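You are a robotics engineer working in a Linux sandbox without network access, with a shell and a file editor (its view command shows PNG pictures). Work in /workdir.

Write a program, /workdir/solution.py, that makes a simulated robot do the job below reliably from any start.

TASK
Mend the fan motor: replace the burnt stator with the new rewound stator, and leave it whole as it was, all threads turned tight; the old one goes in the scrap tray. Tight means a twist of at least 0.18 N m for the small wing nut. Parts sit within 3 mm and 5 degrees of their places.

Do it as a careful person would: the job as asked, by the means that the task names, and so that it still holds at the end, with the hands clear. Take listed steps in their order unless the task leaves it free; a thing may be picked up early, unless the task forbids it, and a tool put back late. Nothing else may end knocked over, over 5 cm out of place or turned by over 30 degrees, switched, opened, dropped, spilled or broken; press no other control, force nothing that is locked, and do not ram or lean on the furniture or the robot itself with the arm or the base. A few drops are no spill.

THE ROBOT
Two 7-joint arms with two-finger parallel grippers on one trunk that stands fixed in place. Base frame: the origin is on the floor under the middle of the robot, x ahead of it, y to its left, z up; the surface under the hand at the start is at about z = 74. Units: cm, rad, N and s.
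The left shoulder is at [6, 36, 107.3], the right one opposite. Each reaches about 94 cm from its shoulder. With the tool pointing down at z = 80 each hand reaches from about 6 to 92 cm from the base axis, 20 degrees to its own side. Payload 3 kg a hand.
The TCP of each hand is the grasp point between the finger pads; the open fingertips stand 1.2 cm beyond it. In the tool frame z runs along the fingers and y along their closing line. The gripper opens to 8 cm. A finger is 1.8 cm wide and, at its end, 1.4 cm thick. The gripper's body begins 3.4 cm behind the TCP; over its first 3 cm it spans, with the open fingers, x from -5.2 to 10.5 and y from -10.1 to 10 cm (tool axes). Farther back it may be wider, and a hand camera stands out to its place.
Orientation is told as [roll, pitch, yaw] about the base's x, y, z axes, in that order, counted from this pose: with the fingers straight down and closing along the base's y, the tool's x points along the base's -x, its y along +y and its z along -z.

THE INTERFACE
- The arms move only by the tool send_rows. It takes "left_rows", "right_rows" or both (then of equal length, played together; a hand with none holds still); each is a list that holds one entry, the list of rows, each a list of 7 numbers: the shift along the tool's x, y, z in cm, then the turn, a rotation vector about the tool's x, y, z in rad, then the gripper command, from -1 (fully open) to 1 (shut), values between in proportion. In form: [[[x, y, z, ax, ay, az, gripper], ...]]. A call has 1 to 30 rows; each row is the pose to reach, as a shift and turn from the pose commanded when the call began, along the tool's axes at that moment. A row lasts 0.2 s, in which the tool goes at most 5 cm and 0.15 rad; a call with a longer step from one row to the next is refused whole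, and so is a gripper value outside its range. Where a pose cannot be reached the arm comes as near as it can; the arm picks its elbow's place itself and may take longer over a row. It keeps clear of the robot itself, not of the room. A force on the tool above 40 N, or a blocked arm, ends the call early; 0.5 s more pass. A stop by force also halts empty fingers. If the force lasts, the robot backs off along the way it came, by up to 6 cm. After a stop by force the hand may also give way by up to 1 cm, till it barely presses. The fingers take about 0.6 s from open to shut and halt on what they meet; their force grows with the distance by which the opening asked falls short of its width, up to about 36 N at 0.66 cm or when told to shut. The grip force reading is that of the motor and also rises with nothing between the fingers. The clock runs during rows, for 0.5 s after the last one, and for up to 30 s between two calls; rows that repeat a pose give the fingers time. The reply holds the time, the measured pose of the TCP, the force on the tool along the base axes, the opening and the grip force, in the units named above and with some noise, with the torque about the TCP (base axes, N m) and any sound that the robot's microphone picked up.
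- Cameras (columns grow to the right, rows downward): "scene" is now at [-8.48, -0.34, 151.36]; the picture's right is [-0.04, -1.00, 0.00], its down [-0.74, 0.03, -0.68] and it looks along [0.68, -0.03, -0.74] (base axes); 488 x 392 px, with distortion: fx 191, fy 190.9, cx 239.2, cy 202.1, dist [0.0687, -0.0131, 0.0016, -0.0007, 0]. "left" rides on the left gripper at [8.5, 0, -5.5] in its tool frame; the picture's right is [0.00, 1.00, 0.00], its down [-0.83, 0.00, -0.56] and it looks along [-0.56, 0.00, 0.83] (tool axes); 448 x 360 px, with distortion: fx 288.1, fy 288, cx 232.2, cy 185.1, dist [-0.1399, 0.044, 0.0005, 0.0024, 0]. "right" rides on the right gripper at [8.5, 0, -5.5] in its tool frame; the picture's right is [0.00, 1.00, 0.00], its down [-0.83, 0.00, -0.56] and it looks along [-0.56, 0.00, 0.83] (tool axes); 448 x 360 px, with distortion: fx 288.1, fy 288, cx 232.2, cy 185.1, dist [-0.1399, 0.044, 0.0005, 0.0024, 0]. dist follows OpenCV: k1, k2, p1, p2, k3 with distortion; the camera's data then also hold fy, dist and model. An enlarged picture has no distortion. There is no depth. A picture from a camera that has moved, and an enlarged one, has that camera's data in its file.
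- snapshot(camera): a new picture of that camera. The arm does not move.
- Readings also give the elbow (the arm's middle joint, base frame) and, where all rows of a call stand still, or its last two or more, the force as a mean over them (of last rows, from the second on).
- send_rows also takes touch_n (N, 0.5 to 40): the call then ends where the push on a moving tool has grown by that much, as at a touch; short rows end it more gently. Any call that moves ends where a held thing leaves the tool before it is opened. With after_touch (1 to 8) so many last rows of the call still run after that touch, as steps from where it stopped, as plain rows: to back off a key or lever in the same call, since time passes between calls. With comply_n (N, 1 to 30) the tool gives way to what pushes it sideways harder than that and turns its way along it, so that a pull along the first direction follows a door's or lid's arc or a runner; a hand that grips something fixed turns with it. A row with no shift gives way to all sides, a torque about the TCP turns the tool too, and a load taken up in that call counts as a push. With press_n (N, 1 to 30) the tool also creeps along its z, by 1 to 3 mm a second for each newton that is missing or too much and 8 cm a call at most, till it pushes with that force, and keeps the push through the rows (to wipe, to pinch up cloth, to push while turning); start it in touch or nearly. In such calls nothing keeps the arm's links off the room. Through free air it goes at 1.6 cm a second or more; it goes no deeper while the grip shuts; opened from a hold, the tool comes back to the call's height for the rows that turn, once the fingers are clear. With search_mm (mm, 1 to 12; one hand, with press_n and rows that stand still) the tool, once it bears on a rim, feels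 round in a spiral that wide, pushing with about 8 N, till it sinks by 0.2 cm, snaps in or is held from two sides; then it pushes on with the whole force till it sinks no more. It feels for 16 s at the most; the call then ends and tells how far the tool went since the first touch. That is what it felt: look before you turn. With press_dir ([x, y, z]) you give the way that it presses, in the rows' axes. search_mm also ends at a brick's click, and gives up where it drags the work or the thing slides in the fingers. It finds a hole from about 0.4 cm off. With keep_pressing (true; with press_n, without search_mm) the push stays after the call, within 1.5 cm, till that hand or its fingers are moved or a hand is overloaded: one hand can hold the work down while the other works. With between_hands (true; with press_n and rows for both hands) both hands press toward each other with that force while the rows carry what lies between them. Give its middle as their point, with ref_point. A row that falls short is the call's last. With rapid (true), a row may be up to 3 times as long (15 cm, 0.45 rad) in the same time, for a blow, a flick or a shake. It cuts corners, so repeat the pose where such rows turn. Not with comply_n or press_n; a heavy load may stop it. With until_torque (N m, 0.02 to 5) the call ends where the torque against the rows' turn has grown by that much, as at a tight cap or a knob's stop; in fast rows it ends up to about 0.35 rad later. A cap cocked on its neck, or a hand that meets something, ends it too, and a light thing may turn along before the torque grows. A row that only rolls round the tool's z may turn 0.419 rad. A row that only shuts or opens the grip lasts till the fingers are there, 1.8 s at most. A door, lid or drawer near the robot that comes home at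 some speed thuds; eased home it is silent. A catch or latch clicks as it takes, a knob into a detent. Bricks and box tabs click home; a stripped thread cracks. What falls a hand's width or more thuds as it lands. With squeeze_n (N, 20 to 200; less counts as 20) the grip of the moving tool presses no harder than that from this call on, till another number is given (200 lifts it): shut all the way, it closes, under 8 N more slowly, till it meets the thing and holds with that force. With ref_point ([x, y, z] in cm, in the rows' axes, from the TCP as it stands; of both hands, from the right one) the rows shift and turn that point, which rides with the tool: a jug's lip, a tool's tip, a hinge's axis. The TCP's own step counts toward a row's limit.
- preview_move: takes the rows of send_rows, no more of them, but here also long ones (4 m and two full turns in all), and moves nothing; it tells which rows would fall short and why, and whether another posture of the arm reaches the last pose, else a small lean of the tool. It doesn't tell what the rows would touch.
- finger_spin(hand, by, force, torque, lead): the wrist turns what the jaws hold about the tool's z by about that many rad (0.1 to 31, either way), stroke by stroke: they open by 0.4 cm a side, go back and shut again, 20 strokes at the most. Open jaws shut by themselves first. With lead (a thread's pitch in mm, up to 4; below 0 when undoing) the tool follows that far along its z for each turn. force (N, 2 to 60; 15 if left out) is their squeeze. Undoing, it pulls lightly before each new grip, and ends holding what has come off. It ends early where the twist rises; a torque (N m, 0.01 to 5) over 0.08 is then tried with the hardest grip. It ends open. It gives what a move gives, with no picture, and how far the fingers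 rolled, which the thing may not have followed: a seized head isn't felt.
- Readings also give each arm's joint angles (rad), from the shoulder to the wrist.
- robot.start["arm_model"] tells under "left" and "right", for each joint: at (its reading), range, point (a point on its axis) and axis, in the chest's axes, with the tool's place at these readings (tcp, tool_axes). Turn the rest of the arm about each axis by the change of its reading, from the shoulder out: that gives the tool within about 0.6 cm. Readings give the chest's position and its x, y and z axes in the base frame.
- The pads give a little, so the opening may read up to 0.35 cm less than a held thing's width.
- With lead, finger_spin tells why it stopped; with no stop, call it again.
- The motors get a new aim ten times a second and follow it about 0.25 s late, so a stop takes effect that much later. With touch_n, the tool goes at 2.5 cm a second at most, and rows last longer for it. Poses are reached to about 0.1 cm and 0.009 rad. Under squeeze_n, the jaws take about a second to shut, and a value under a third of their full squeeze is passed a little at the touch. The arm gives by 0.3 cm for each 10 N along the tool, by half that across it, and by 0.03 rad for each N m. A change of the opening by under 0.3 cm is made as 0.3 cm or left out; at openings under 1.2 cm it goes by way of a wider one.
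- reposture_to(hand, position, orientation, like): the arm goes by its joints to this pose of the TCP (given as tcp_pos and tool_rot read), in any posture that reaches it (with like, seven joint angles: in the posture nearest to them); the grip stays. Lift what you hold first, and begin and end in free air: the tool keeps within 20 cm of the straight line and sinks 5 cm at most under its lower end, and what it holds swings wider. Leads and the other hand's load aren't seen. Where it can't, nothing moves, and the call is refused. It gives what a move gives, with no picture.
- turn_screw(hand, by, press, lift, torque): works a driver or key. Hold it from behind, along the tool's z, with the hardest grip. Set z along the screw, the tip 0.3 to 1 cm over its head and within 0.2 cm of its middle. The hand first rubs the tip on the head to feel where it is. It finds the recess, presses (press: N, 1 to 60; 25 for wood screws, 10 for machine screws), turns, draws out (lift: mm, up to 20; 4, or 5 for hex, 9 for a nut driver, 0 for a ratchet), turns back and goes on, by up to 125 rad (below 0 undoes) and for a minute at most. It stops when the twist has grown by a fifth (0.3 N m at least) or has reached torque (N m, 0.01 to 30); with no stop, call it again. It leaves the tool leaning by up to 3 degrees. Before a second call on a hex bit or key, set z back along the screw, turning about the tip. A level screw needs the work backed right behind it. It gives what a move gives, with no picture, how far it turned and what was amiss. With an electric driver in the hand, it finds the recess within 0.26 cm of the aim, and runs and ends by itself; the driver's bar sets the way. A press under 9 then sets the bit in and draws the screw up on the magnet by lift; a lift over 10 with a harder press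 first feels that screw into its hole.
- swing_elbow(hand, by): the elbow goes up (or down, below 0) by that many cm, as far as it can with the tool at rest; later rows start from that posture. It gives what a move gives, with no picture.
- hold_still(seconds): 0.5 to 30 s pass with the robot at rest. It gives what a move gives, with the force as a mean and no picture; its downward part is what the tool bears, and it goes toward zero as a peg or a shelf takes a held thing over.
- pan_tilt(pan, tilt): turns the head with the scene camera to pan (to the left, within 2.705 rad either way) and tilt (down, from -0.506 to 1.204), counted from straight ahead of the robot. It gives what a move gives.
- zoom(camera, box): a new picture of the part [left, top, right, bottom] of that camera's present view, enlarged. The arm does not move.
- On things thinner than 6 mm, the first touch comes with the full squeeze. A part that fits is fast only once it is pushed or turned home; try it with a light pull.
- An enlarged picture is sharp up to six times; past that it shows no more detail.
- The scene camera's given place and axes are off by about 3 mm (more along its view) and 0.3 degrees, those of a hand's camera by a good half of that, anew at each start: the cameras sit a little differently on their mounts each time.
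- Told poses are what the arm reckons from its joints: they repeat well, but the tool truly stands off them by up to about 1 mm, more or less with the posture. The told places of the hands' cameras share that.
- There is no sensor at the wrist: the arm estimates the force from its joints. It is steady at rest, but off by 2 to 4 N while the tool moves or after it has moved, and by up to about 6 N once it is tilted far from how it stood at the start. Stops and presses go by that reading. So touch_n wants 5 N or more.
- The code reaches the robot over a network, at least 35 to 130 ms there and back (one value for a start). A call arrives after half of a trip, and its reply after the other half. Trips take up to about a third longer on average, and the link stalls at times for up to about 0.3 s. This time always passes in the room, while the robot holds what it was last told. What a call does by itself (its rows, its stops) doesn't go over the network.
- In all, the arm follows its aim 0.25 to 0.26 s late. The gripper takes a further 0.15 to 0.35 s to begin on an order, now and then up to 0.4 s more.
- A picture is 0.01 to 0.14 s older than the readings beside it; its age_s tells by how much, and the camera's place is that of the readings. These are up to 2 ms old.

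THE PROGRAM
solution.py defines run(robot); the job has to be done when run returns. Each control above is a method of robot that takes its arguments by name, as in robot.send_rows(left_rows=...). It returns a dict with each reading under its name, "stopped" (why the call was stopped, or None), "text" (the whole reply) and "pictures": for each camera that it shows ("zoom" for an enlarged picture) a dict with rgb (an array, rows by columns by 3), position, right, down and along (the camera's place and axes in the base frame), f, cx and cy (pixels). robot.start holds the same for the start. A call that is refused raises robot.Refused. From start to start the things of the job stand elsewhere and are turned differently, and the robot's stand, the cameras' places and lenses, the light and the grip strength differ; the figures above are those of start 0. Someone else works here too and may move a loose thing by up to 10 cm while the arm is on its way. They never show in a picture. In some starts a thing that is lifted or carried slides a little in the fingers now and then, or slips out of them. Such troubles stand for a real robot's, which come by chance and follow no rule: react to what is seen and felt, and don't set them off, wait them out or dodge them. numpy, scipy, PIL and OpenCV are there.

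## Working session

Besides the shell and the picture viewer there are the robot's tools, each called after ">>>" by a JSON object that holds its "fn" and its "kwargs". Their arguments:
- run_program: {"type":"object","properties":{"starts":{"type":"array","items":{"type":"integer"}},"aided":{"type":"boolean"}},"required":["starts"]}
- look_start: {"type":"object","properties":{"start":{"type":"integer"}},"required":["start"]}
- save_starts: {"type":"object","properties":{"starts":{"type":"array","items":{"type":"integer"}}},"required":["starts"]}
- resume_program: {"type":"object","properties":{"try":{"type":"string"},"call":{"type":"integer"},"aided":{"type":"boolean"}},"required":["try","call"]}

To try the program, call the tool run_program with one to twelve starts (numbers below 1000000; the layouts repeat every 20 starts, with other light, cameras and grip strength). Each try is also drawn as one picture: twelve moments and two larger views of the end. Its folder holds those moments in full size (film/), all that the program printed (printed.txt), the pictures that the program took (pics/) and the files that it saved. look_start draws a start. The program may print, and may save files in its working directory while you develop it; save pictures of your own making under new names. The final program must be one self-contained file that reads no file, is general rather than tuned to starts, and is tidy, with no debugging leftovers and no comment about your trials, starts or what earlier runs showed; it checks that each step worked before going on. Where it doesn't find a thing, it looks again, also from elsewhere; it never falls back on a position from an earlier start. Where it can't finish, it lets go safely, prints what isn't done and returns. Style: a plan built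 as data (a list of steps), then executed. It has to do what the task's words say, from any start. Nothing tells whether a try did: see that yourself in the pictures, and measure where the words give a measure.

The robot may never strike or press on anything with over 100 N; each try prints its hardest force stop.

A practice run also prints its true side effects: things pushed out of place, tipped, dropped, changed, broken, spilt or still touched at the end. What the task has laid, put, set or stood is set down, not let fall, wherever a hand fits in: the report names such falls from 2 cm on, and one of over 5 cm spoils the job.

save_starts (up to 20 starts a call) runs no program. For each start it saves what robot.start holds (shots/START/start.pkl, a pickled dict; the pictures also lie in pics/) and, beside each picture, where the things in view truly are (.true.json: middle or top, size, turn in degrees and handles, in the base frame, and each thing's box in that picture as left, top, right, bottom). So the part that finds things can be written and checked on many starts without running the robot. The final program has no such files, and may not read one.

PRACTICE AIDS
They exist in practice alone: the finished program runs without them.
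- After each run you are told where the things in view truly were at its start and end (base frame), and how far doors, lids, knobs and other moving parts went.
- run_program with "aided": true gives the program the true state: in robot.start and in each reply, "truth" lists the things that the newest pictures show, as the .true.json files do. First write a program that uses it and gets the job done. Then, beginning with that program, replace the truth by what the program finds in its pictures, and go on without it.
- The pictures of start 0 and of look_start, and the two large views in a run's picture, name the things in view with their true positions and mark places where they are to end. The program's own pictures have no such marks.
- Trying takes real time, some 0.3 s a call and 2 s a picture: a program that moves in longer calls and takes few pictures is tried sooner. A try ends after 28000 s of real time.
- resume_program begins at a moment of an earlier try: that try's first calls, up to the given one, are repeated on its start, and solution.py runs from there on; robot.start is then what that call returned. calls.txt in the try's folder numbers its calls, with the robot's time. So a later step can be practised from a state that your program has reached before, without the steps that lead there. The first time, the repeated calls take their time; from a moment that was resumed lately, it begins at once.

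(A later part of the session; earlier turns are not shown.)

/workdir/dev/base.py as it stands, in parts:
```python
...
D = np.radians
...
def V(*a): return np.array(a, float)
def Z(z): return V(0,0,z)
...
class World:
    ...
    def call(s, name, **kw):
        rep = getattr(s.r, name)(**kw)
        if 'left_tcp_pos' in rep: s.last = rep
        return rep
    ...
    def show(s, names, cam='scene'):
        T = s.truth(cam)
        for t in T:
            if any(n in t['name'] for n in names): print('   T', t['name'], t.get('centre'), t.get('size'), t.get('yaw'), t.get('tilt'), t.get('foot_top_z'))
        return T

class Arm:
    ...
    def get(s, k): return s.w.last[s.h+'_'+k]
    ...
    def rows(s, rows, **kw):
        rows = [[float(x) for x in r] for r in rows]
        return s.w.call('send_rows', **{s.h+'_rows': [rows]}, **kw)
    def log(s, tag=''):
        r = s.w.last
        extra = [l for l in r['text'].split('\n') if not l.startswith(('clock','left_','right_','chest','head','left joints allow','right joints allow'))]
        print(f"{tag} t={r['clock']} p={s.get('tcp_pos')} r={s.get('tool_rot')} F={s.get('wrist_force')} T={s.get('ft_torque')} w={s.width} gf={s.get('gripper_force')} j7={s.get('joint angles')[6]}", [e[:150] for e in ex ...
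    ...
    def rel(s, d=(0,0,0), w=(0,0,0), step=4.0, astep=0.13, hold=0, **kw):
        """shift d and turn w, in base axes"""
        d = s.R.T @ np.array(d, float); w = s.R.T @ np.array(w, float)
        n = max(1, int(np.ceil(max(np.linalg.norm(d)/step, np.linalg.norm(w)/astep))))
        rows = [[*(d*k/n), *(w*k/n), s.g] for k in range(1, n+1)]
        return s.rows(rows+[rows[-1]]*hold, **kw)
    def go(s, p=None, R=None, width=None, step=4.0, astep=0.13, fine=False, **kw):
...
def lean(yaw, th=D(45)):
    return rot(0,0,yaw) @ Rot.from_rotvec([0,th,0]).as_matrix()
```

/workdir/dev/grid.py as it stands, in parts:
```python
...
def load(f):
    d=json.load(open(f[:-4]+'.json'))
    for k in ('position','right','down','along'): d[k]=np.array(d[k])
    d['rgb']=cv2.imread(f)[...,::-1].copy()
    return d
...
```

```bash
cd /workdir && cat dev/lg.sh; bash dev/lg.sh runs/015_start0/printed.txt | cut -c1-220 | sed -n 60,330p
```

```text
#!/bin/bash
sed -E "s/'stops so far[^']*',? ?//; s/: the force on the tool changed by as much.*/ TOUCH/; s/ \(the readings are.*//; s/; the commanded pose.*//; s/ r=\[[^]]*\]//; s/ T=\[[^]]*\]//; s/ gf=[0-9.]*//; s/\[\]//; s/stopped in row//" $1
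     T upper bearing [48.3, -5.3, 81.7] -91.0 0 [81.2, 82.3]
  grip upper bearing t=248.8 p=[48.34, -5.44, 82.78] F=[3.2, 0.9, -1.7] w=3.41 j7=0.761 
  lift t=249.9 p=[48.22, -5.44, 83.58] F=[1.8, 1.3, -12.2] w=3.41 j7=0.768 
     T upper bearing [48.2, -5.4, 90.0] -90.0 1 [89.4, 90.6]
     off [ 0.11 -0.23  1.67]
STOP t=255.1 p=[32.39, -19.22, 79.18] F=[0.5, 0.9, -3.4] w=3.41 j7=0.079 [' 4 (right hand): the force on the tool passed its limit at 52 N
     T upper bearing [32.4, -19.2, 78.8] -91.0 5 [78.1, 79.5]
     off [-0.01 -0.02  1.08]
STOP t=256.0 p=[32.35, -19.13, 79.11] F=[2.2, 2.0, -10.9] w=3.41 j7=0.075 [' 1 (right hand): the force on the tool passed its limit at 40 N
  put [ 32.  -19.2  75.6] t=257.0 p=[32.36, -19.18, 79.12] F=[1.2, 1.2, -11.4] w=3.41 j7=0.073 [" 2 (right hand) TOUCH
     T upper bearing [32.4, -19.5, 78.8] -91.0 1 [78.2, 79.4]
     T burnt stator [32.4, -19.5, 79.8] -91.0 0 [74.0, 85.7]
  grip burnt stator t=272.9 p=[32.44, -19.51, 84.32] F=[2.4, 0.3, 0.1] w=1.51 j7=-0.143 
  lift t=274.3 p=[32.37, -19.52, 85.34] F=[0.5, 1.1, -13.2] w=1.51 j7=-0.136 
     T burnt stator [32.3, -19.4, 90.8] -91.0 0 [84.9, 96.6]
     off [ 0.13 -0.04 10.34]
     T burnt stator [53.5, -36.9, 81.6] -91.0 0 [75.7, 87.4]
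     off [ 0.05 -0.01 10.34]
  put [ 53.5 -37.   84.6] t=281.7 p=[53.43, -37.14, 84.72] F=[1.7, 1.6, -10.3] w=1.51 j7=0.401 [" 5 (right hand) TOUCH
     T burnt stator [53.4, -37.1, 80.2] -91.0 0 [74.4, 86.1]
     T motor housing [48.3, -5.2, 80.0] -91.0 0 [76.2, 83.8]
     T rewound stator [66.0, 24.3, 81.7] -101.0 0 [75.8, 87.5]
  grip rewound stator t=298.8 p=[65.91, 24.31, 86.13] F=[0.2, 1.4, -0.7] w=1.48 j7=0.119 
  lift t=300.1 p=[66.02, 24.24, 87.13] F=[-1.8, 1.0, -10.3] w=1.48 j7=0.119 
     T rewound stator [66.1, 24.3, 90.8] -101.0 0 [84.9, 96.7]
     off [-0.13 -0.04 10.38]
     T rewound stator [48.4, -5.2, 86.8] -101.0 0 [80.9, 92.7]
     off [-0.1   0.   10.36]
  down to 87.30 t=310.0 p=[48.27, -5.22, 88.79] F=[-0.8, 1.5, -8.9] w=1.48 j7=0.777 [" 9 (left hand) TOUCH
     T rewound stator [48.4, -5.2, 84.3] -101.0 0 [78.5, 90.2]
     off [-0.13 -0.02 10.29]
  search t=313.1 p=[48.25, -5.19, 87.29] F=[-0.3, 2.0, -7.8] w=1.48 j7=0.782 ['the left tool went since the first touch: [-0.01, 0.07, -1.5]', ' 3 (left hand): it sank and bears again, or is held from two sides
  down to 87.30 t=313.8 p=[48.25, -5.19, 87.29] F=[-1.4, 2.9, -1.4] w=1.48 j7=0.784 
     T rewound stator [48.3, -5.2, 82.8] -101.0 0 [77.0, 88.7]
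     T motor housing [48.3, -5.2, 80.0] -91.0 0 [76.2, 83.8]
     T rewound stator [48.3, -5.2, 82.8] -101.0 0 [77.0, 88.7]
     T motor housing [48.3, -5.2, 80.0] -91.0 0 [76.2, 83.8]
     T upper bearing [53.4, -37.1, 79.2] -91.0 1 [78.6, 79.8]
  grip upper bearing t=335.6 p=[53.38, -37.28, 80.21] F=[1.2, 0.5, -1.7] w=3.41 j7=0.344 
  lift t=336.8 p=[53.41, -37.37, 81.13] F=[2.1, -1.0, -10.2] w=3.41 j7=0.354 
     T upper bearing [53.4, -37.0, 89.9] -91.0 0 [89.3, 90.5]
     off [ 0.02 -0.25  1.64]
STOP t=341.1 p=[48.45, -6.59, 91.56] F=[3.6, -2.8, 6.6] w=0.0 j7=0.857 [' 9 (right hand): the force on the tool passed its limit at 40 N
STOP t=342.1 p=[48.95, -6.15, 91.83] F=[3.2, -3.7, 5.3] w=0.0 j7=0.86 [' 1 (right hand): the force on the tool passed its limit at 51 N
     T upper bearing [48.4, -8.1, 86.8] -108.0 42 [85.0, 88.6]
     off [0.55 1.95 6.83]
  down to 82.80 t=346.6 p=[48.93, -3.34, 91.49] F=[3.4, 1.7, 1.9] w=0.0 j7=0.894 [" 3 (right hand) TOUCH
     T upper bearing [50.7, -6.5, 86.8] -38.0 56 [84.6, 89.0]
     off [-1.77  3.16  6.89]
  search t=349.6 p=[48.67, -3.15, 90.9] F=[2.1, 0.6, 1.1] w=0.0 j7=0.857 ['the right tool went since the first touch: [-0.17, 0.25, -0.58]', ' 3 (right hand): it sank and bears again, or is held from two sides
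  down to 82.80 t=350.7 p=[48.68, -3.14, 90.87] F=[1.9, 0.9, 1.9] w=0.0 j7=0.857 [" 3 (right hand) TOUCH
     T upper bearing [50.7, -6.1, 86.7] -31.0 60 [84.4, 89.0]
     off [-2.02  2.96  6.47]
  search t=368.0 p=[48.63, -3.09, 90.51] F=[3.1, -2.6, 7.6] w=0.0 j7=0.841 ['the right tool went since the first touch: [-0.08, 0.0, -0.36]', ]
  down to 82.80 t=369.1 p=[48.61, -3.05, 90.53] F=[2.5, 2.0, 4.7] w=0.0 j7=0.843 [" 2 (right hand) TOUCH
     T upper bearing [50.8, -5.8, 86.7] -28.0 64 [84.4, 89.0]
     off [-2.19  2.75  6.13]
  search t=386.1 p=[48.54, -2.98, 90.35] F=[1.7, 2.9, 12.9] w=0.0 j7=0.846 ['the right tool went since the first touch: [-0.09, 0.06, -0.17]', ]
     T upper bearing [50.8, -5.6, 86.7] -21.0 65 [84.3, 89.0]
     T motor housing [48.4, -4.6, 80.0] -90.0 0 [76.2, 83.8]
     T rewound stator [48.4, -4.6, 82.8] -97.0 0 [77.0, 88.7]
     T motor housing [48.4, -4.6, 80.0] -90.0 0 [76.2, 83.8]
     T thrust ring [31.9, -13.0, 74.3] -90.0 0 [74.0, 74.7]
  grip thrust ring t=399.4 p=[31.91, -13.21, 75.58] F=[1.3, 2.1, 1.7] w=2.89 j7=0.326 
  lift t=400.5 p=[31.94, -13.1, 76.59] F=[1.6, 0.6, -1.4] w=2.89 j7=0.34 
     T thrust ring [31.8, -13.0, 89.7] -90.0 0 [89.3, 90.0]
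     off [ 0.15 -0.2   1.59]
     T thrust ring [48.4, -4.6, 89.5] -90.0 0 [89.2, 89.9]
     off [ 0.06 -0.22  1.56]
  down to 83.88 t=411.8 p=[48.43, -4.8, 83.64] F=[3.8, 2.0, 3.0] w=2.89 j7=0.73 
     T thrust ring [48.5, -4.6, 81.5] -90.0 0 [81.2, 81.9]
     T motor housing [48.4, -4.6, 80.0] -90.0 0 [76.2, 83.8]
     T rewound stator [48.4, -4.6, 82.8] -97.0 0 [77.0, 88.7]
     T motor housing [48.4, -4.6, 80.0] -90.0 0 [76.2, 83.8]
     T top cover [35.4, -39.0, 76.5] -91.0 0 [74.0, 79.0]
  grip top cover t=426.6 p=[34.49, -39.18, 78.94] F=[5.1, 2.5, -1.5] w=4.58 j7=0.363 
  lift t=427.8 p=[34.5, -39.15, 79.97] F=[2.0, 1.5, -4.3] w=4.58 j7=0.363 
     T top cover [35.3, -39.0, 92.0] -91.0 0 [89.5, 94.5]
     off [ 0.01  -0.236  4.95 ]
     T top cover [49.3, -4.7, 88.0] -94.0 0 [85.4, 90.5]
     off [ 0.038 -0.185  5.26 ]
  down to 84.15 t=439.3 p=[48.4, -4.71, 86.48] F=[1.9, -0.2, 0.8] w=4.55 j7=0.775 [" 13 (right hand) TOUCH
     T top cover [49.3, -4.6, 83.8] -94.0 0 [81.3, 86.3]
     off [ 0.028 -0.175  5.18 ]
  search t=449.4 p=[48.56, -4.75, 84.26] F=[1.2, 0.7, -1.8] w=4.45 j7=0.75 ['the right tool went since the first touch: [0.18, 0.03, -2.24]', ' 3 (right hand): it sank and bears again, or is held from two sides
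  down to 84.15 t=450.6 p=[48.56, -4.76, 84.25] F=[0.9, -0.5, -1.9] w=4.45 j7=0.75 [" 2 (right hand) TOUCH
     T top cover [49.4, -4.9, 81.7] -103.0 0 [79.2, 84.2]
     T motor housing [48.4, -4.6, 80.0] -90.0 0 [76.2, 83.8]
STOP t=461.9 p=[46.64, -20.98, 81.21] F=[2.5, -0.2, 4.4] w=4.63 j7=-0.4 [' 3 (right hand): the force on the tool passed its limit at 40 N
     T nut [46.2, -20.7, 75.0] -79.0 19 [73.6, 76.5]
STOP t=462.9 p=[47.03, -20.96, 81.06] F=[2.8, 0.0, 2.0] w=4.63 j7=-0.459 [' 2 (right hand): the force on the tool passed its limit at 47 N
  g t=464.6 p=[47.04, -21.01, 81.09] F=[1.1, -0.8, -0.1] w=0.0 j7=-0.454 
     T nut [46.1, -20.5, 74.9] -78.0 0 [74.0, 75.8]
     off [-1.7   9.06 12.35]
  on stud 85.1 t=475.5 p=[42.74, -2.49, 85.0] F=[1.9, 0.3, -0.4] w=0.0 j7=0.007 
     T nut [46.1, -20.5, 74.9] -78.0 0 [74.0, 75.8]
     T nut [46.1, -20.5, 74.9] -78.0 0 [74.0, 75.8]
STOP t=502.5 p=[45.83, -18.92, 78.38] F=[2.1, 0.1, -0.5] w=4.63 j7=-2.075 [' 4 (right hand): the force on the tool passed its limit at 101 N
  twist [-0.1, 0.03, -0.15, 0.06, 0.04, 0.18, 0.36, 0.22, 0.3, 0.21, 0.53]
  tight t=516.0 p=[45.71, -18.88, 78.41] F=[0.0, 1.5, -0.6] w=0.0 j7=-0.972 
     T nut [45.6, -20.5, 74.9] -117.0 0 [74.0, 75.8]
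     T nut [34.1, -5.0, 74.9] 89.0 0 [74.0, 75.8]
  g t=537.0 p=[34.11, -4.96, 76.04] F=[3.9, 0.2, -0.8] w=3.3 j7=-0.049 
     T nut [56.4, -4.6, 85.2] 35.0 1 [84.3, 86.1]
     off [ 0.1  -0.02  2.02]
  on stud 85.1 t=544.0 p=[56.52, -4.62, 85.14] F=[2.5, 1.5, 2.0] w=3.3 j7=0.885 [" 7 (right hand) TOUCH
     T nut [56.5, -4.6, 84.0] 35.0 0 [83.1, 84.9]
     T nut [56.5, -4.7, 83.4] 69.0 0 [82.5, 84.3]
  twist [-0.01, 0.2, 0.0, 0.08, 0.04, 0.29, 0.11, 0.47, 0.68]
  tight t=583.2 p=[56.6, -4.79, 84.6] F=[6.7, -2.0, 1.5] w=0.73 j7=-0.246 
     T nut [56.4, -4.8, 83.4] 31.0 0 [82.5, 84.3]
     T nut [33.9, 2.0, 74.9] 90.0 0 [74.0, 75.8]
  g t=606.5 p=[33.95, 2.0, 76.0] F=[0.2, 1.0, -0.4] w=3.3 j7=0.719 
     T nut [44.4, 2.4, 85.2] -26.0 0 [84.3, 86.1]
     off [ 0.04 -0.01  2.03]
  on stud 85.1 t=620.3 p=[44.56, 2.36, 85.11] F=[1.5, 1.6, 0.4] w=3.3 j7=-1.344 [" 7 (left hand) TOUCH
     T nut [44.6, 2.4, 84.0] -26.0 0 [83.1, 84.9]
     T nut [44.6, 2.4, 83.4] 2.0 0 [82.5, 84.3]
  twist [0.11, 0.1, 0.0, 0.16, 0.07, 0.14, -0.04, 0.63, 0.81]
  tight t=659.2 p=[44.75, 2.43, 84.6] F=[4.7, 2.9, -0.1] w=0.7 j7=-0.288 
     T nut [44.7, 2.5, 83.4] -37.0 0 [82.5, 84.3]
     T rewound stator [48.4, -4.7, 82.8] -98.0 0 [77.0, 88.7]
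     T motor housing [48.4, -4.7, 80.0] -93.0 0 [76.2, 83.8]
     T clip-on capacitor [58.9, -27.0, 76.6] 170.0 0 [74.0, 79.1]
  grip clip-on capacitor t=682.7 p=[57.57, -26.79, 77.42] F=[2.5, -0.6, 0.1] w=2.68 j7=-2.328 
  lift t=683.9 p=[57.54, -26.76, 78.31] F=[3.2, 0.9, -1.9] w=2.68 j7=-2.335 
     T clip-on capacitor [58.9, -26.9, 91.9] 170.0 0 [89.3, 94.5]
     off [-2.964  0.409  3.48 ]
     T clip-on capacitor [46.0, -3.0, 91.7] -123.0 1 [89.1, 94.3]
     off [-1.587 -2.603  3.48 ]
  down to 87.60 t=698.6 p=[46.78, -7.24, 87.59] F=[2.9, -1.5, 0.4] w=2.68 j7=-3.173 [" 14 (right hand) TOUCH
     T clip-on capacitor [47.4, -6.2, 86.8] -123.0 4 [84.1, 89.5]
     T motor housing [48.4, -4.7, 80.0] -93.0 0 [76.2, 83.8]
```

View /workdir/runs/015_start0/film.png

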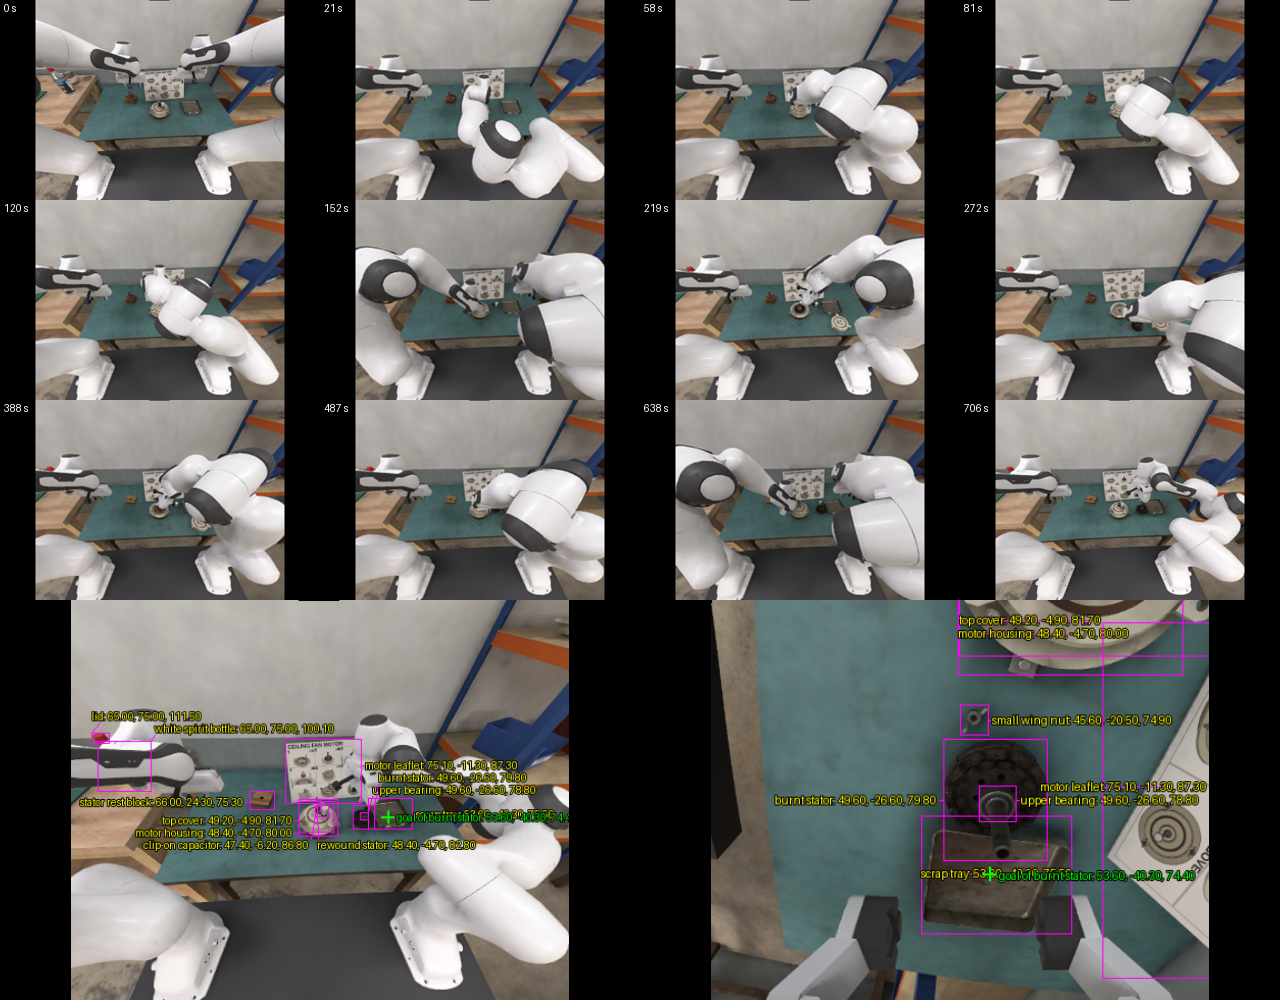

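```bash
cd /workdir && python3 -c "
import pickle,numpy as np
d=pickle.load(open('runs/015_start0/looks.pkl','rb'))
import os; os.makedirs('dev/l15',exist_ok=True)
from PIL import Image
for i,l in enumerate(d['looks']):
    print(i,l['tag'],l.get('hand'),l.get('clock'),l['pic']['rgb'].shape,round(l['pic']['f']))
    Image.fromarray(l['pic']['rgb']).save(f'dev/l15/{i:02d}.png')
"; cat dev/mont.py; grep -n "" runs/015_start0/calls.txt | sed -n 1,5p; grep -n " 24[0-9]\.\| 23[5-9]\." runs/015_start0/calls.txt | cut -c1-150
```

```text
0 scene None None (392, 488, 3) 191
1 finger left 6.2 (358, 448, 3) 917
2 finger left 6.2 (358, 448, 3) 937
3 finger right 6.2 (358, 448, 3) 915
4 finger right 6.2 (358, 448, 3) 932
5 survey right 10.1 (358, 448, 3) 388
6 pre clip-on capacitor right 15.5 (358, 448, 3) 535
7 held clip-on capacitor right 23.4 (358, 448, 3) 474
8 held clip-on capacitor right 26.4 (358, 448, 3) 477
9 parked clip-on capacitor right 31.1 (358, 448, 3) 672
10 tight nut right 38.5 (358, 448, 3) 1089
11 loose nut right 70.2 (358, 448, 3) 1089
12 held nut right 76.5 (358, 448, 3) 922
13 held nut right 80.6 (358, 448, 3) 923
14 tight nut right 88.6 (358, 448, 3) 1091
15 loose nut right 120.3 (358, 448, 3) 1091
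16 held nut right 127.5 (358, 448, 3) 921
17 held nut right 130.9 (358, 448, 3) 921
18 tight nut left 144.6 (358, 448, 3) 1091
19 loose nut left 176.1 (358, 448, 3) 1089
20 held nut left 182.4 (358, 448, 3) 924
21 held nut left 185.9 (358, 448, 3) 925
22 pre top cover right 198.4 (358, 448, 3) 343
23 held top cover right 206.9 (358, 448, 3) 254
24 held top cover right 210.9 (358, 448, 3) 254
25 parked top cover right 215.2 (358, 448, 3) 384
26 open right 219.2 (358, 448, 3) 397
27 pre thrust ring right 221.3 (358, 448, 3) 944
28 held thrust ring right 229.6 (358, 448, 3) 792
29 held thrust ring right 232.9 (358, 448, 3) 786
30 parked thrust ring right 238.0 (358, 448, 3) 743
31 pre upper bearing right 242.2 (358, 448, 3) 999
32 held upper bearing right 251.3 (358, 448, 3) 803
33 held upper bearing right 255.1 (358, 448, 3) 789
34 parked upper bearing right 259.4 (358, 448, 3) 894
35 tray right 264.8 (358, 448, 3) 357
36 pre burnt stator right 267.6 (358, 448, 3) 431
37 pretop burnt stator right 267.6 (358, 448, 3) 1056
38 held burnt stator right 275.9 (358, 448, 3) 362
39 held burnt stator right 279.1 (358, 448, 3) 364
40 parked burnt stator right 284.0 (358, 448, 3) 433
41 motor before rewound stator left 290.3 (358, 448, 3) 316
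42 pre rewound stator left 293.5 (358, 448, 3) 395
43 pretop rewound stator left 293.5 (358, 448, 3) 950
44 held rewound stator left 301.8 (358, 448, 3) 365
45 held rewound stator left 307.6 (358, 448, 3) 365
46 held rewound stator left 310.0 (358, 448, 3) 365
47 seated rewound stator left 313.8 (358, 448, 3) 591
48 fitted rewound stator left 316.5 (358, 448, 3) 404
49 motor before upper bearing right 324.6 (358, 448, 3) 398
50 shaft before upper bearing right 324.6 (358, 448, 3) 1301
51 pre upper bearing right 328.7 (358, 448, 3) 1132
52 held upper bearing right 338.3 (358, 448, 3) 791
53 held upper bearing right 342.1 (358, 448, 3) 789
54 held upper bearing right 346.6 (358, 448, 3) 842
55 held upper bearing right 350.7 (358, 448, 3) 841
56 held upper bearing right 369.1 (358, 448, 3) 842
57 seated upper bearing right 386.1 (358, 448, 3) 615
58 fitted upper bearing right 389.4 (358, 448, 3) 1094
59 motor before thrust ring right 391.1 (358, 448, 3) 396
60 shaft before thrust ring right 391.1 (358, 448, 3) 1295
61 pre thrust ring right 395.4 (358, 448, 3) 859
62 held thrust ring right 402.7 (358, 448, 3) 787
63 held thrust ring right 407.5 (358, 448, 3) 787
64 seated thrust ring right 411.8 (358, 448, 3) 341
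65 fitted thrust ring right 414.3 (358, 448, 3) 958
66 motor before top cover right 415.9 (358, 448, 3) 397
67 shaft before top cover right 415.9 (358, 448, 3) 1299
68 pre top cover right 420.9 (358, 448, 3) 317
69 held top cover right 430.0 (358, 448, 3) 254
70 held top cover right 435.9 (358, 448, 3) 254
71 held top cover right 439.3 (358, 448, 3) 254
72 seated top cover right 450.6 (358, 448, 3) 468
73 fitted top cover right 453.0 (358, 448, 3) 419
74 stud right 458.2 (358, 448, 3) 1191
75 parked nut right 461.9 (358, 448, 3) 1126
76 held nut over stud right 469.9 (358, 448, 3) 950
77 placed nut right 478.1 (358, 448, 3) 1092
78 run nut right 500.9 (358, 448, 3) 1091
79 tight nut right 519.4 (358, 448, 3) 1076
80 stud right 526.5 (358, 448, 3) 1196
81 parked nut right 530.9 (358, 448, 3) 1083
82 held nut over stud right 541.7 (358, 448, 3) 950
83 placed nut right 546.0 (358, 448, 3) 1091
84 run nut right 569.0 (358, 448, 3) 1093
85 tight nut right 585.4 (358, 448, 3) 1085
86 stud left 595.4 (358, 448, 3) 1191
87 parked nut left 601.3 (358, 448, 3) 1097
88 held nut over stud left 614.7 (358, 448, 3) 954
89 placed nut left 622.4 (358, 448, 3) 1087
90 run nut left 645.2 (358, 448, 3) 1084
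91 tight nut left 662.1 (358, 448, 3) 1091
92 motor before clip-on capacitor right 673.0 (358, 448, 3) 340
93 shaft before clip-on capacitor right 673.0 (358, 448, 3) 1170
94 pre clip-on capacitor right 677.2 (358, 448, 3) 569
95 held clip-on capacitor right 686.1 (358, 448, 3) 483
96 held clip-on capacitor right 691.6 (358, 448, 3) 540
97 seated clip-on capacitor right 698.6 (358, 448, 3) 313
98 fitted clip-on capacitor right 700.8 (358, 448, 3) 700
import sys,cv2,numpy as np
# usage: mont.py out cols scale files...
out,cols,sc=sys.argv[1],int(sys.argv[2]),float(sys.argv[3])
ims=[]
for f in sys.argv[4:]:
    im=cv2.imread(f)
    im=cv2.resize(im,None,fx=sc,fy=sc,interpolation=cv2.INTER_CUBIC if sc>1 else cv2.INTER_AREA)
    cv2.putText(im,'/'.join(f.split('/')[-3::2])[:-4],(3,12),0,0.4,(0,255,255),1)
    ims.append(im)
H=max(i.shape[0] for i in ims);W=max(i.shape[1] for i in ims)
rows=(len(ims)+cols-1)//cols
M=np.zeros((rows*H,cols*W,3),np.uint8)
for k,i in enumerate(ims):
    r,c=divmod(k,cols);M[r*H:r*H+i.shape[0],c*W:c*W+i.shape[1]]=i
cv2.imwrite(out,M)
1:1 1.3 s send_rows
2:2 4.0 s send_rows
3:3 4.8 s send_rows
4:4 6.2 s send_rows
5:5 6.3 s snapshot
171:171 235.1 s send_rows
172:172 236.3 s send_rows
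173:173 238.0 s send_rows
174:174 238.1 s zoom
175:175 239.9 s send_rows
176:176 242.2 s send_rows
177:177 242.3 s zoom
178:178 244.6 s send_rows
179:179 245.4 s send_rows
180:180 246.2 s send_rows
181:181 247.1 s send_rows
182:182 248.8 s send_rows
183:183 249.9 s send_rows
```

```bash
cd /workdir && python3 dev/mont.py m.png 4 1 dev/l15/{01,03,05,06,07,09,10,11,12,22,23,25}.png && python3 dev/mont.py m2.png 4 1 dev/l15/{26,27,28,30,31,35,36,41,42,44,45,48}.png
```

```text
(no output)
```

View /workdir/m.png

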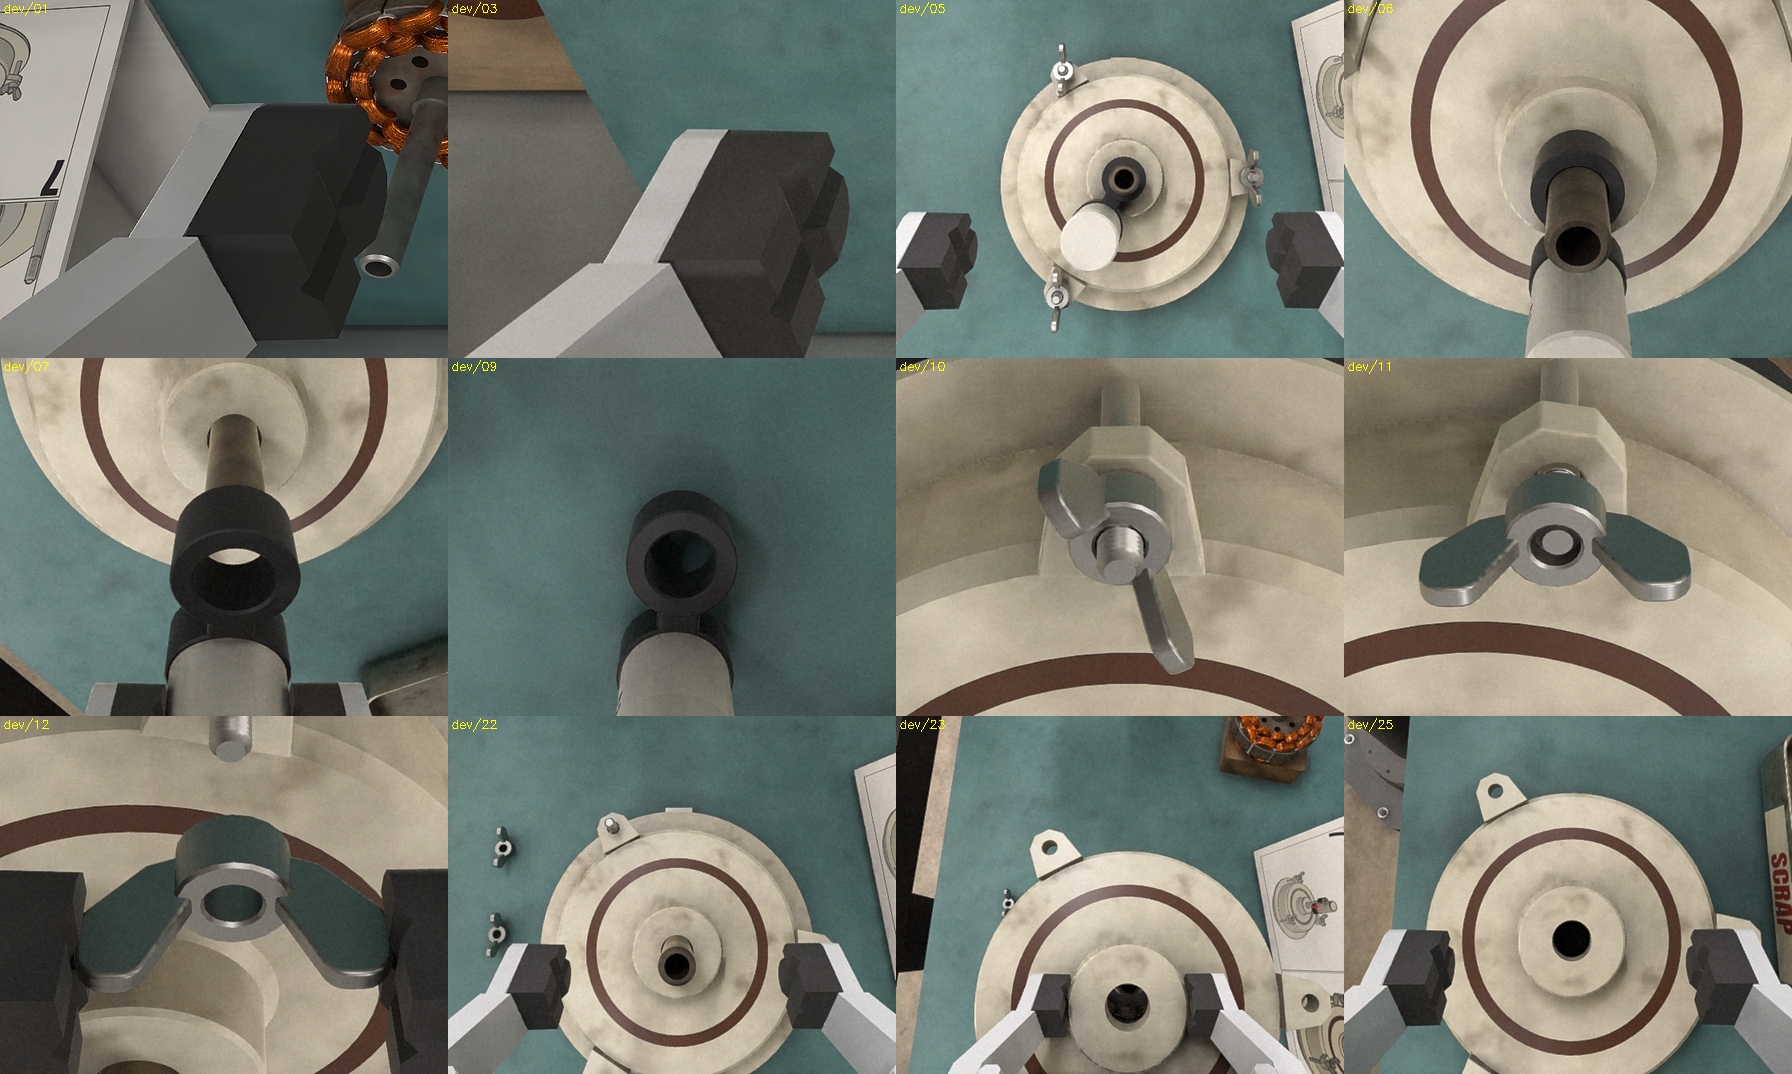

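View /workdir/m2.png

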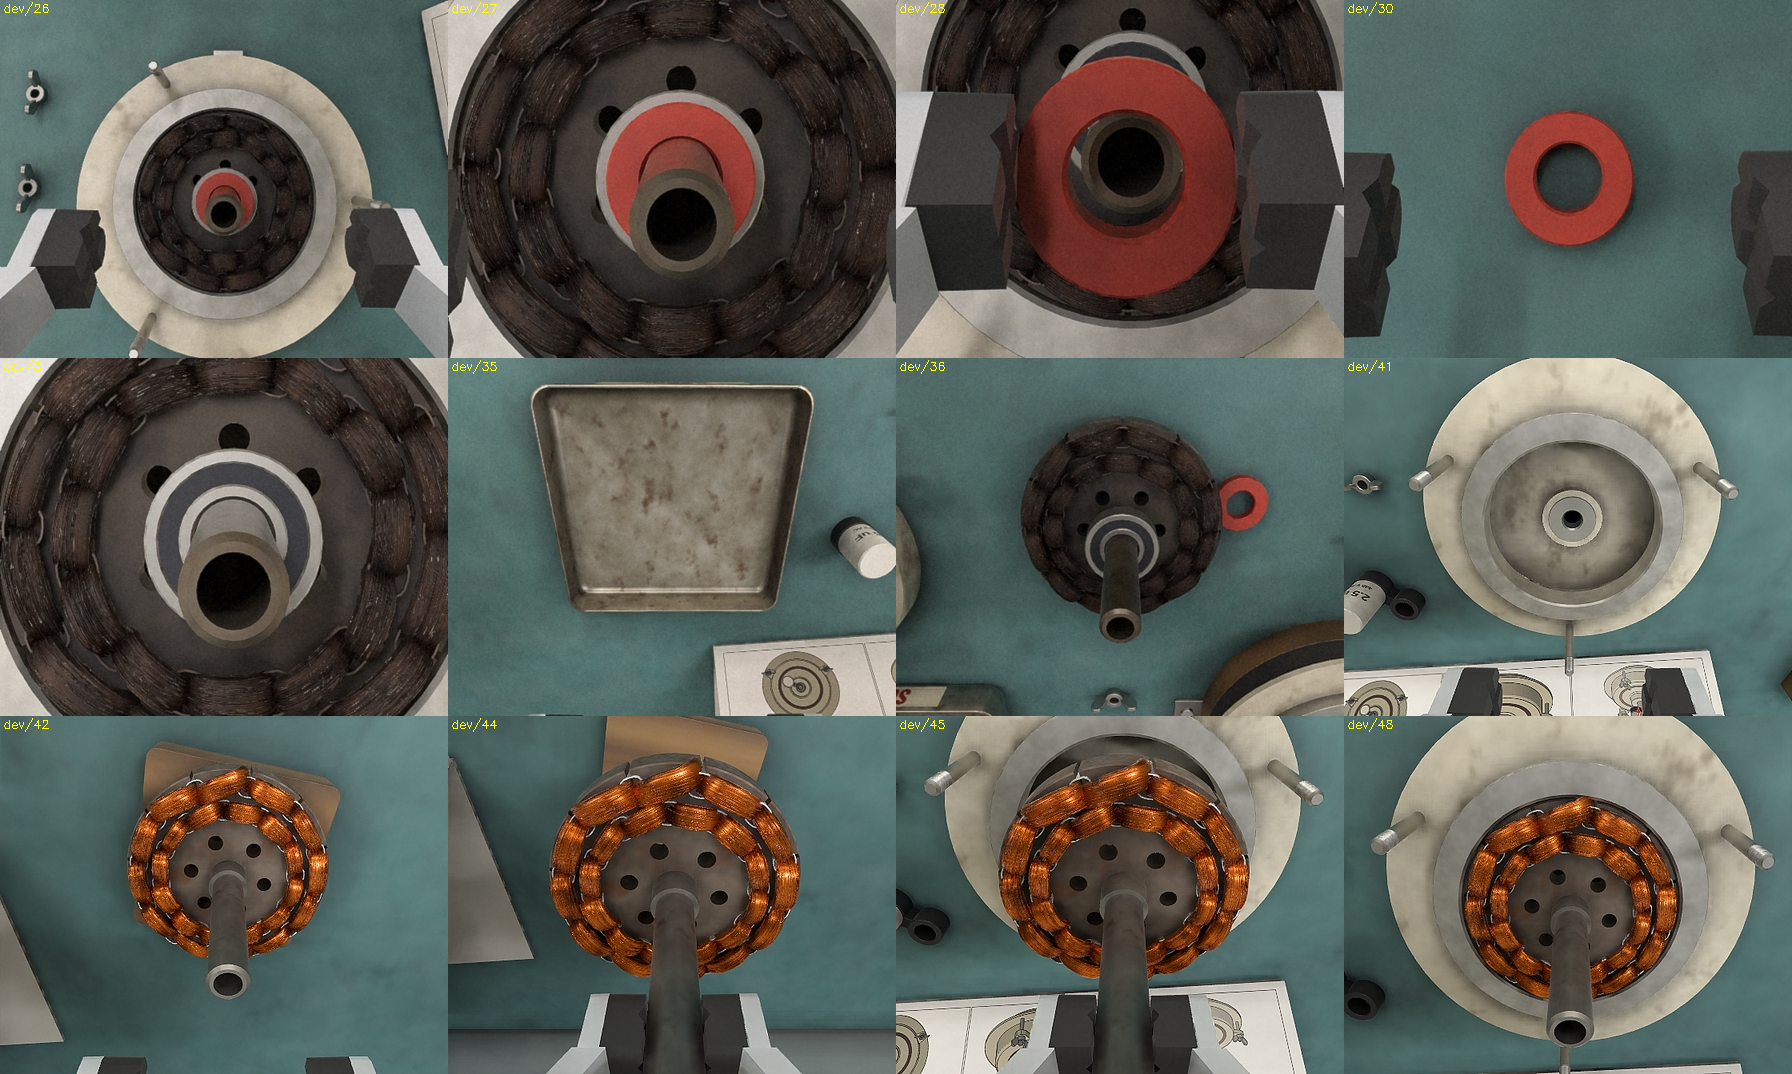

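```bash
cd /workdir && cat dev/base.py > solution.py && cat >> solution.py <<'EOF'
def prev(a,p,R):
    d=a.R.T@(p-a.p); w=a.R.T@Rot.from_matrix(R@a.R.T).as_rotvec()
    rep=a.w.call('preview_move',**{a.h+'_rows':[[[*map(float,d),*map(float,w),1.0]]]})
    return rep['text'][:400]
def run(robot):
    w=World(robot); L,A=Arm(w,'left'),Arm(w,'right')
    C=V(48.3,-5.3,0)
    A.log('start'); L.log('left')
    R=lean(D(-90),D(-45))
    L.go(C+V(0,22,96),R,width=0); L.log('L1')
    L.go(C+V(0,14,90),R); L.log('L2')
    for th in (-30,-45,-55):
      for r,z in ((8,86),(6,84),(4.5,82.5)):
        print(th,r,z,prev(L,C+V(0,r,z),lean(D(-90),D(th))))
    L.go(C+V(0,8,86),R,step=1); L.log('L3')
    L.go(C+V(0,4.8,83),R,step=0.5,touch_n=6); L.log('L4')
    w.call('snapshot',camera='scene'); w.call('snapshot',camera='left'); w.call('snapshot',camera='right')
    L.rel(Z(-2),step=0.3,touch_n=6); L.log('touch')
    L.rows([[0,0,0,0,0,0,1]]*6,press_n=15,press_dir=[float(x) for x in L.R.T@Z(-1)],keep_pressing=True); L.log('press')
    w.call('snapshot',camera='scene'); w.call('snapshot',camera='left')
    for k in range(12):
        A.rel(Z(0.2),hold=2); A.log('pull'); L.log('    L'); w.show(['upper bearing','burnt'],'right')
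EOF
sed -n 178,184p runs/015_start0/calls.txt
```

```text
178 244.6 s send_rows
179 245.4 s send_rows
180 246.2 s send_rows
181 247.1 s send_rows
182 248.8 s send_rows
183 249.9 s send_rows
184 251.3 s send_rows
```

>>> {"fn": "resume_program", "kwargs": {"try": "015_start0", "call": 182, "aided": true}}

```text
start 0: the program ran to its end; ended at 278 s after 44 calls; force stops 3, the hardest at 48 N; side effects: fm burnt is still touched; picture: runs/016_start0/film.png
truly, at the start (base frame, cm): rewound stator middle [66.0, 24.3, 81.7], turned -101.0 degrees; top cover middle [49.4, -5.0, 81.7], turned -90.0 degrees; clip-on capacitor middle [47.6, -6.5, 86.8], turned -120.0 degrees; small wing nut middle [56.5, -5.0, 83.4], turned -90.0 degrees; small wing nut middle [44.5, 1.9, 83.4], turned -90.0 degrees; small wing nut middle [44.5, -11.9, 83.4], turned -90.0 degrees; burnt stator middle [48.5, -5.0, 82.8], turned -90.0 degrees; scrap top [53.5, -37.0, 74.4], turned -90.0 degrees; motor housing middle [48.5, -5.0, 80.0], turned -90.0 degrees; stator rest block middle [66.0, 24.3, 75.3], turned -101.0 degrees; scrap tray middle [53.5, -37.0, 75.5], turned -90.0 degrees; motor leaflet middle [75.1, -11.3, 87.3], turned -85.0 degrees
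truly, at the end (base frame, cm): upper bearing middle [48.3, -5.2, 81.9], turned -93.0 degrees; thrust ring middle [31.9, -13.0, 74.3], turned -90.0 degrees; top cover middle [35.4, -39.0, 76.5], turned -91.0 degrees; clip-on capacitor middle [56.6, -21.5, 76.6], turned -122.0 degrees; small wing nut middle [34.1, -5.0, 74.9], turned 89.0 degrees; small wing nut middle [33.9, 2.0, 74.9], turned 90.0 degrees; burnt stator middle [48.3, -5.1, 83.0], turned -92.0 degrees; scrap top [53.5, -37.0, 74.4], turned -90.0 degrees; motor housing middle [48.3, -5.3, 80.0], turned -91.0 degrees; motor leaflet middle [75.1, -11.3, 87.3], turned -85.0 degrees; scrap tray middle [53.5, -37.0, 75.5], turned -90.0 degrees
.3, -5.1, 82.9] [10.4, 10.4, 11.7] -92.0 2 [76.8, 88.9]
pull t=272.8 p=[48.35, -5.32, 83.86] r=[0.0, 0.775, -1.574] F=[2.0, 1.2, -11.6] T=[-0.06, 0.29, 0.08] w=1.48 gf=36.0 j7=0.796 ['stops so far: 3, the hardest at 48 N']
    L t=272.8 p=[48.5, -0.38, 81.97] r=[0.007, -0.789, -1.581] F=[-2.6, 1.1, -0.6] T=[-0.36, -0.11, 0.36] w=0.0 gf=0.0 j7=-1.484 ['stops so far: 3, the hardest at 48 N']
   T upper bearing [48.3, -5.2, 81.8] [3.5, 3.5, 1.1] -94.0 2 [81.2, 82.4]
   T burnt stator [48.3, -5.1, 82.9] [10.4, 10.4, 11.7] -92.0 2 [76.9, 89.0]
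pull t=274.1 p=[48.36, -5.3, 83.98] r=[0.0, 0.777, -1.574] F=[2.8, -2.7, -15.1] T=[0.01, 0.54, 0.17] w=1.48 gf=36.0 j7=0.801 ['stops so far: 3, the hardest at 48 N']
    L t=274.1 p=[48.51, -0.37, 82.01] r=[0.007, -0.789, -1.579] F=[-3.0, 1.6, 1.8] T=[-0.36, -0.07, 0.33] w=0.0 gf=0.0 j7=-1.484 ['stops so far: 3, the hardest at 48 N']
   T upper bearing [48.3, -5.2, 81.8] [3.5, 3.5, 1.1] -93.0 2 [81.2, 82.5]
   T burnt stator [48.3, -5.1, 82.9] [10.4, 10.4, 11.7] -92.0 2 [76.9, 89.0]
pull t=275.4 p=[48.37, -5.28, 84.11] r=[0.0, 0.777, -1.574] F=[1.1, -0.9, -18.4] T=[0.22, 0.21, -0.06] w=1.48 gf=36.1 j7=0.801 ['stops so far: 3, the hardest at 48 N']
    L t=275.4 p=[48.51, -0.36, 82.06] r=[0.007, -0.791, -1.581] F=[-2.9, 1.3, 2.2] T=[-0.38, -0.07, 0.33] w=0.0 gf=0.3 j7=-1.484 ['stops so far: 3, the hardest at 48 N']
   T upper bearing [48.3, -5.2, 81.9] [3.5, 3.5, 1.1] -93.0 2 [81.3, 82.5]
   T burnt stator [48.3, -5.1, 83.0] [10.4, 10.4, 11.7] -92.0 2 [76.9, 89.0]
pull t=276.6 p=[48.36, -5.27, 84.3] r=[0.0, 0.777, -1.574] F=[3.5, -0.1, -19.7] T=[0.18, 0.21, -0.03] w=1.48 gf=36.2 j7=0.808 ['stops so far: 3, the hardest at 48 N']
    L t=276.6 p=[48.51, -0.36, 82.08] r=[0.007, -0.791, -1.581] F=[-3.1, 1.4, 3.5] T=[-0.36, -0.06, 0.34] w=0.0 gf=0.4 j7=-1.484 ['stops so far: 3, the hardest at 48 N']
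   T upper bearing [48.3, -5.2, 81.9] [3.5, 3.5, 1.1] -93.0 2 [81.3, 82.5]
   T burnt stator [48.3, -5.1, 83.0] [10.4, 10.4, 11.7] -92.0 2 [77.0, 89.0]
pull t=277.9 p=[48.37, -5.27, 84.53] r=[0.0, 0.777, -1.574] F=[3.0, 0.9, -19.2] T=[-0.01, 0.46, 0.11] w=1.48 gf=36.3 j7=0.815 ['stops so far: 3, the hardest at 48 N']
    L t=277.9 p=[48.51, -0.36, 82.1] r=[0.007, -0.791, -1.581] F=[-3.0, 1.0, 3.5] T=[-0.36, -0.07, 0.34] w=0.0 gf=0.2 j7=-1.482 ['stops so far: 3, the hardest at 48 N']
   T upper bearing [48.3, -5.2, 81.9] [3.5, 3.5, 1.1] -93.0 2 [81.3, 82.5]
   T burnt stator [48.3, -5.1, 83.0] [10.4, 10.4, 11.7] -92.0 2 [77.0, 89.1]
```

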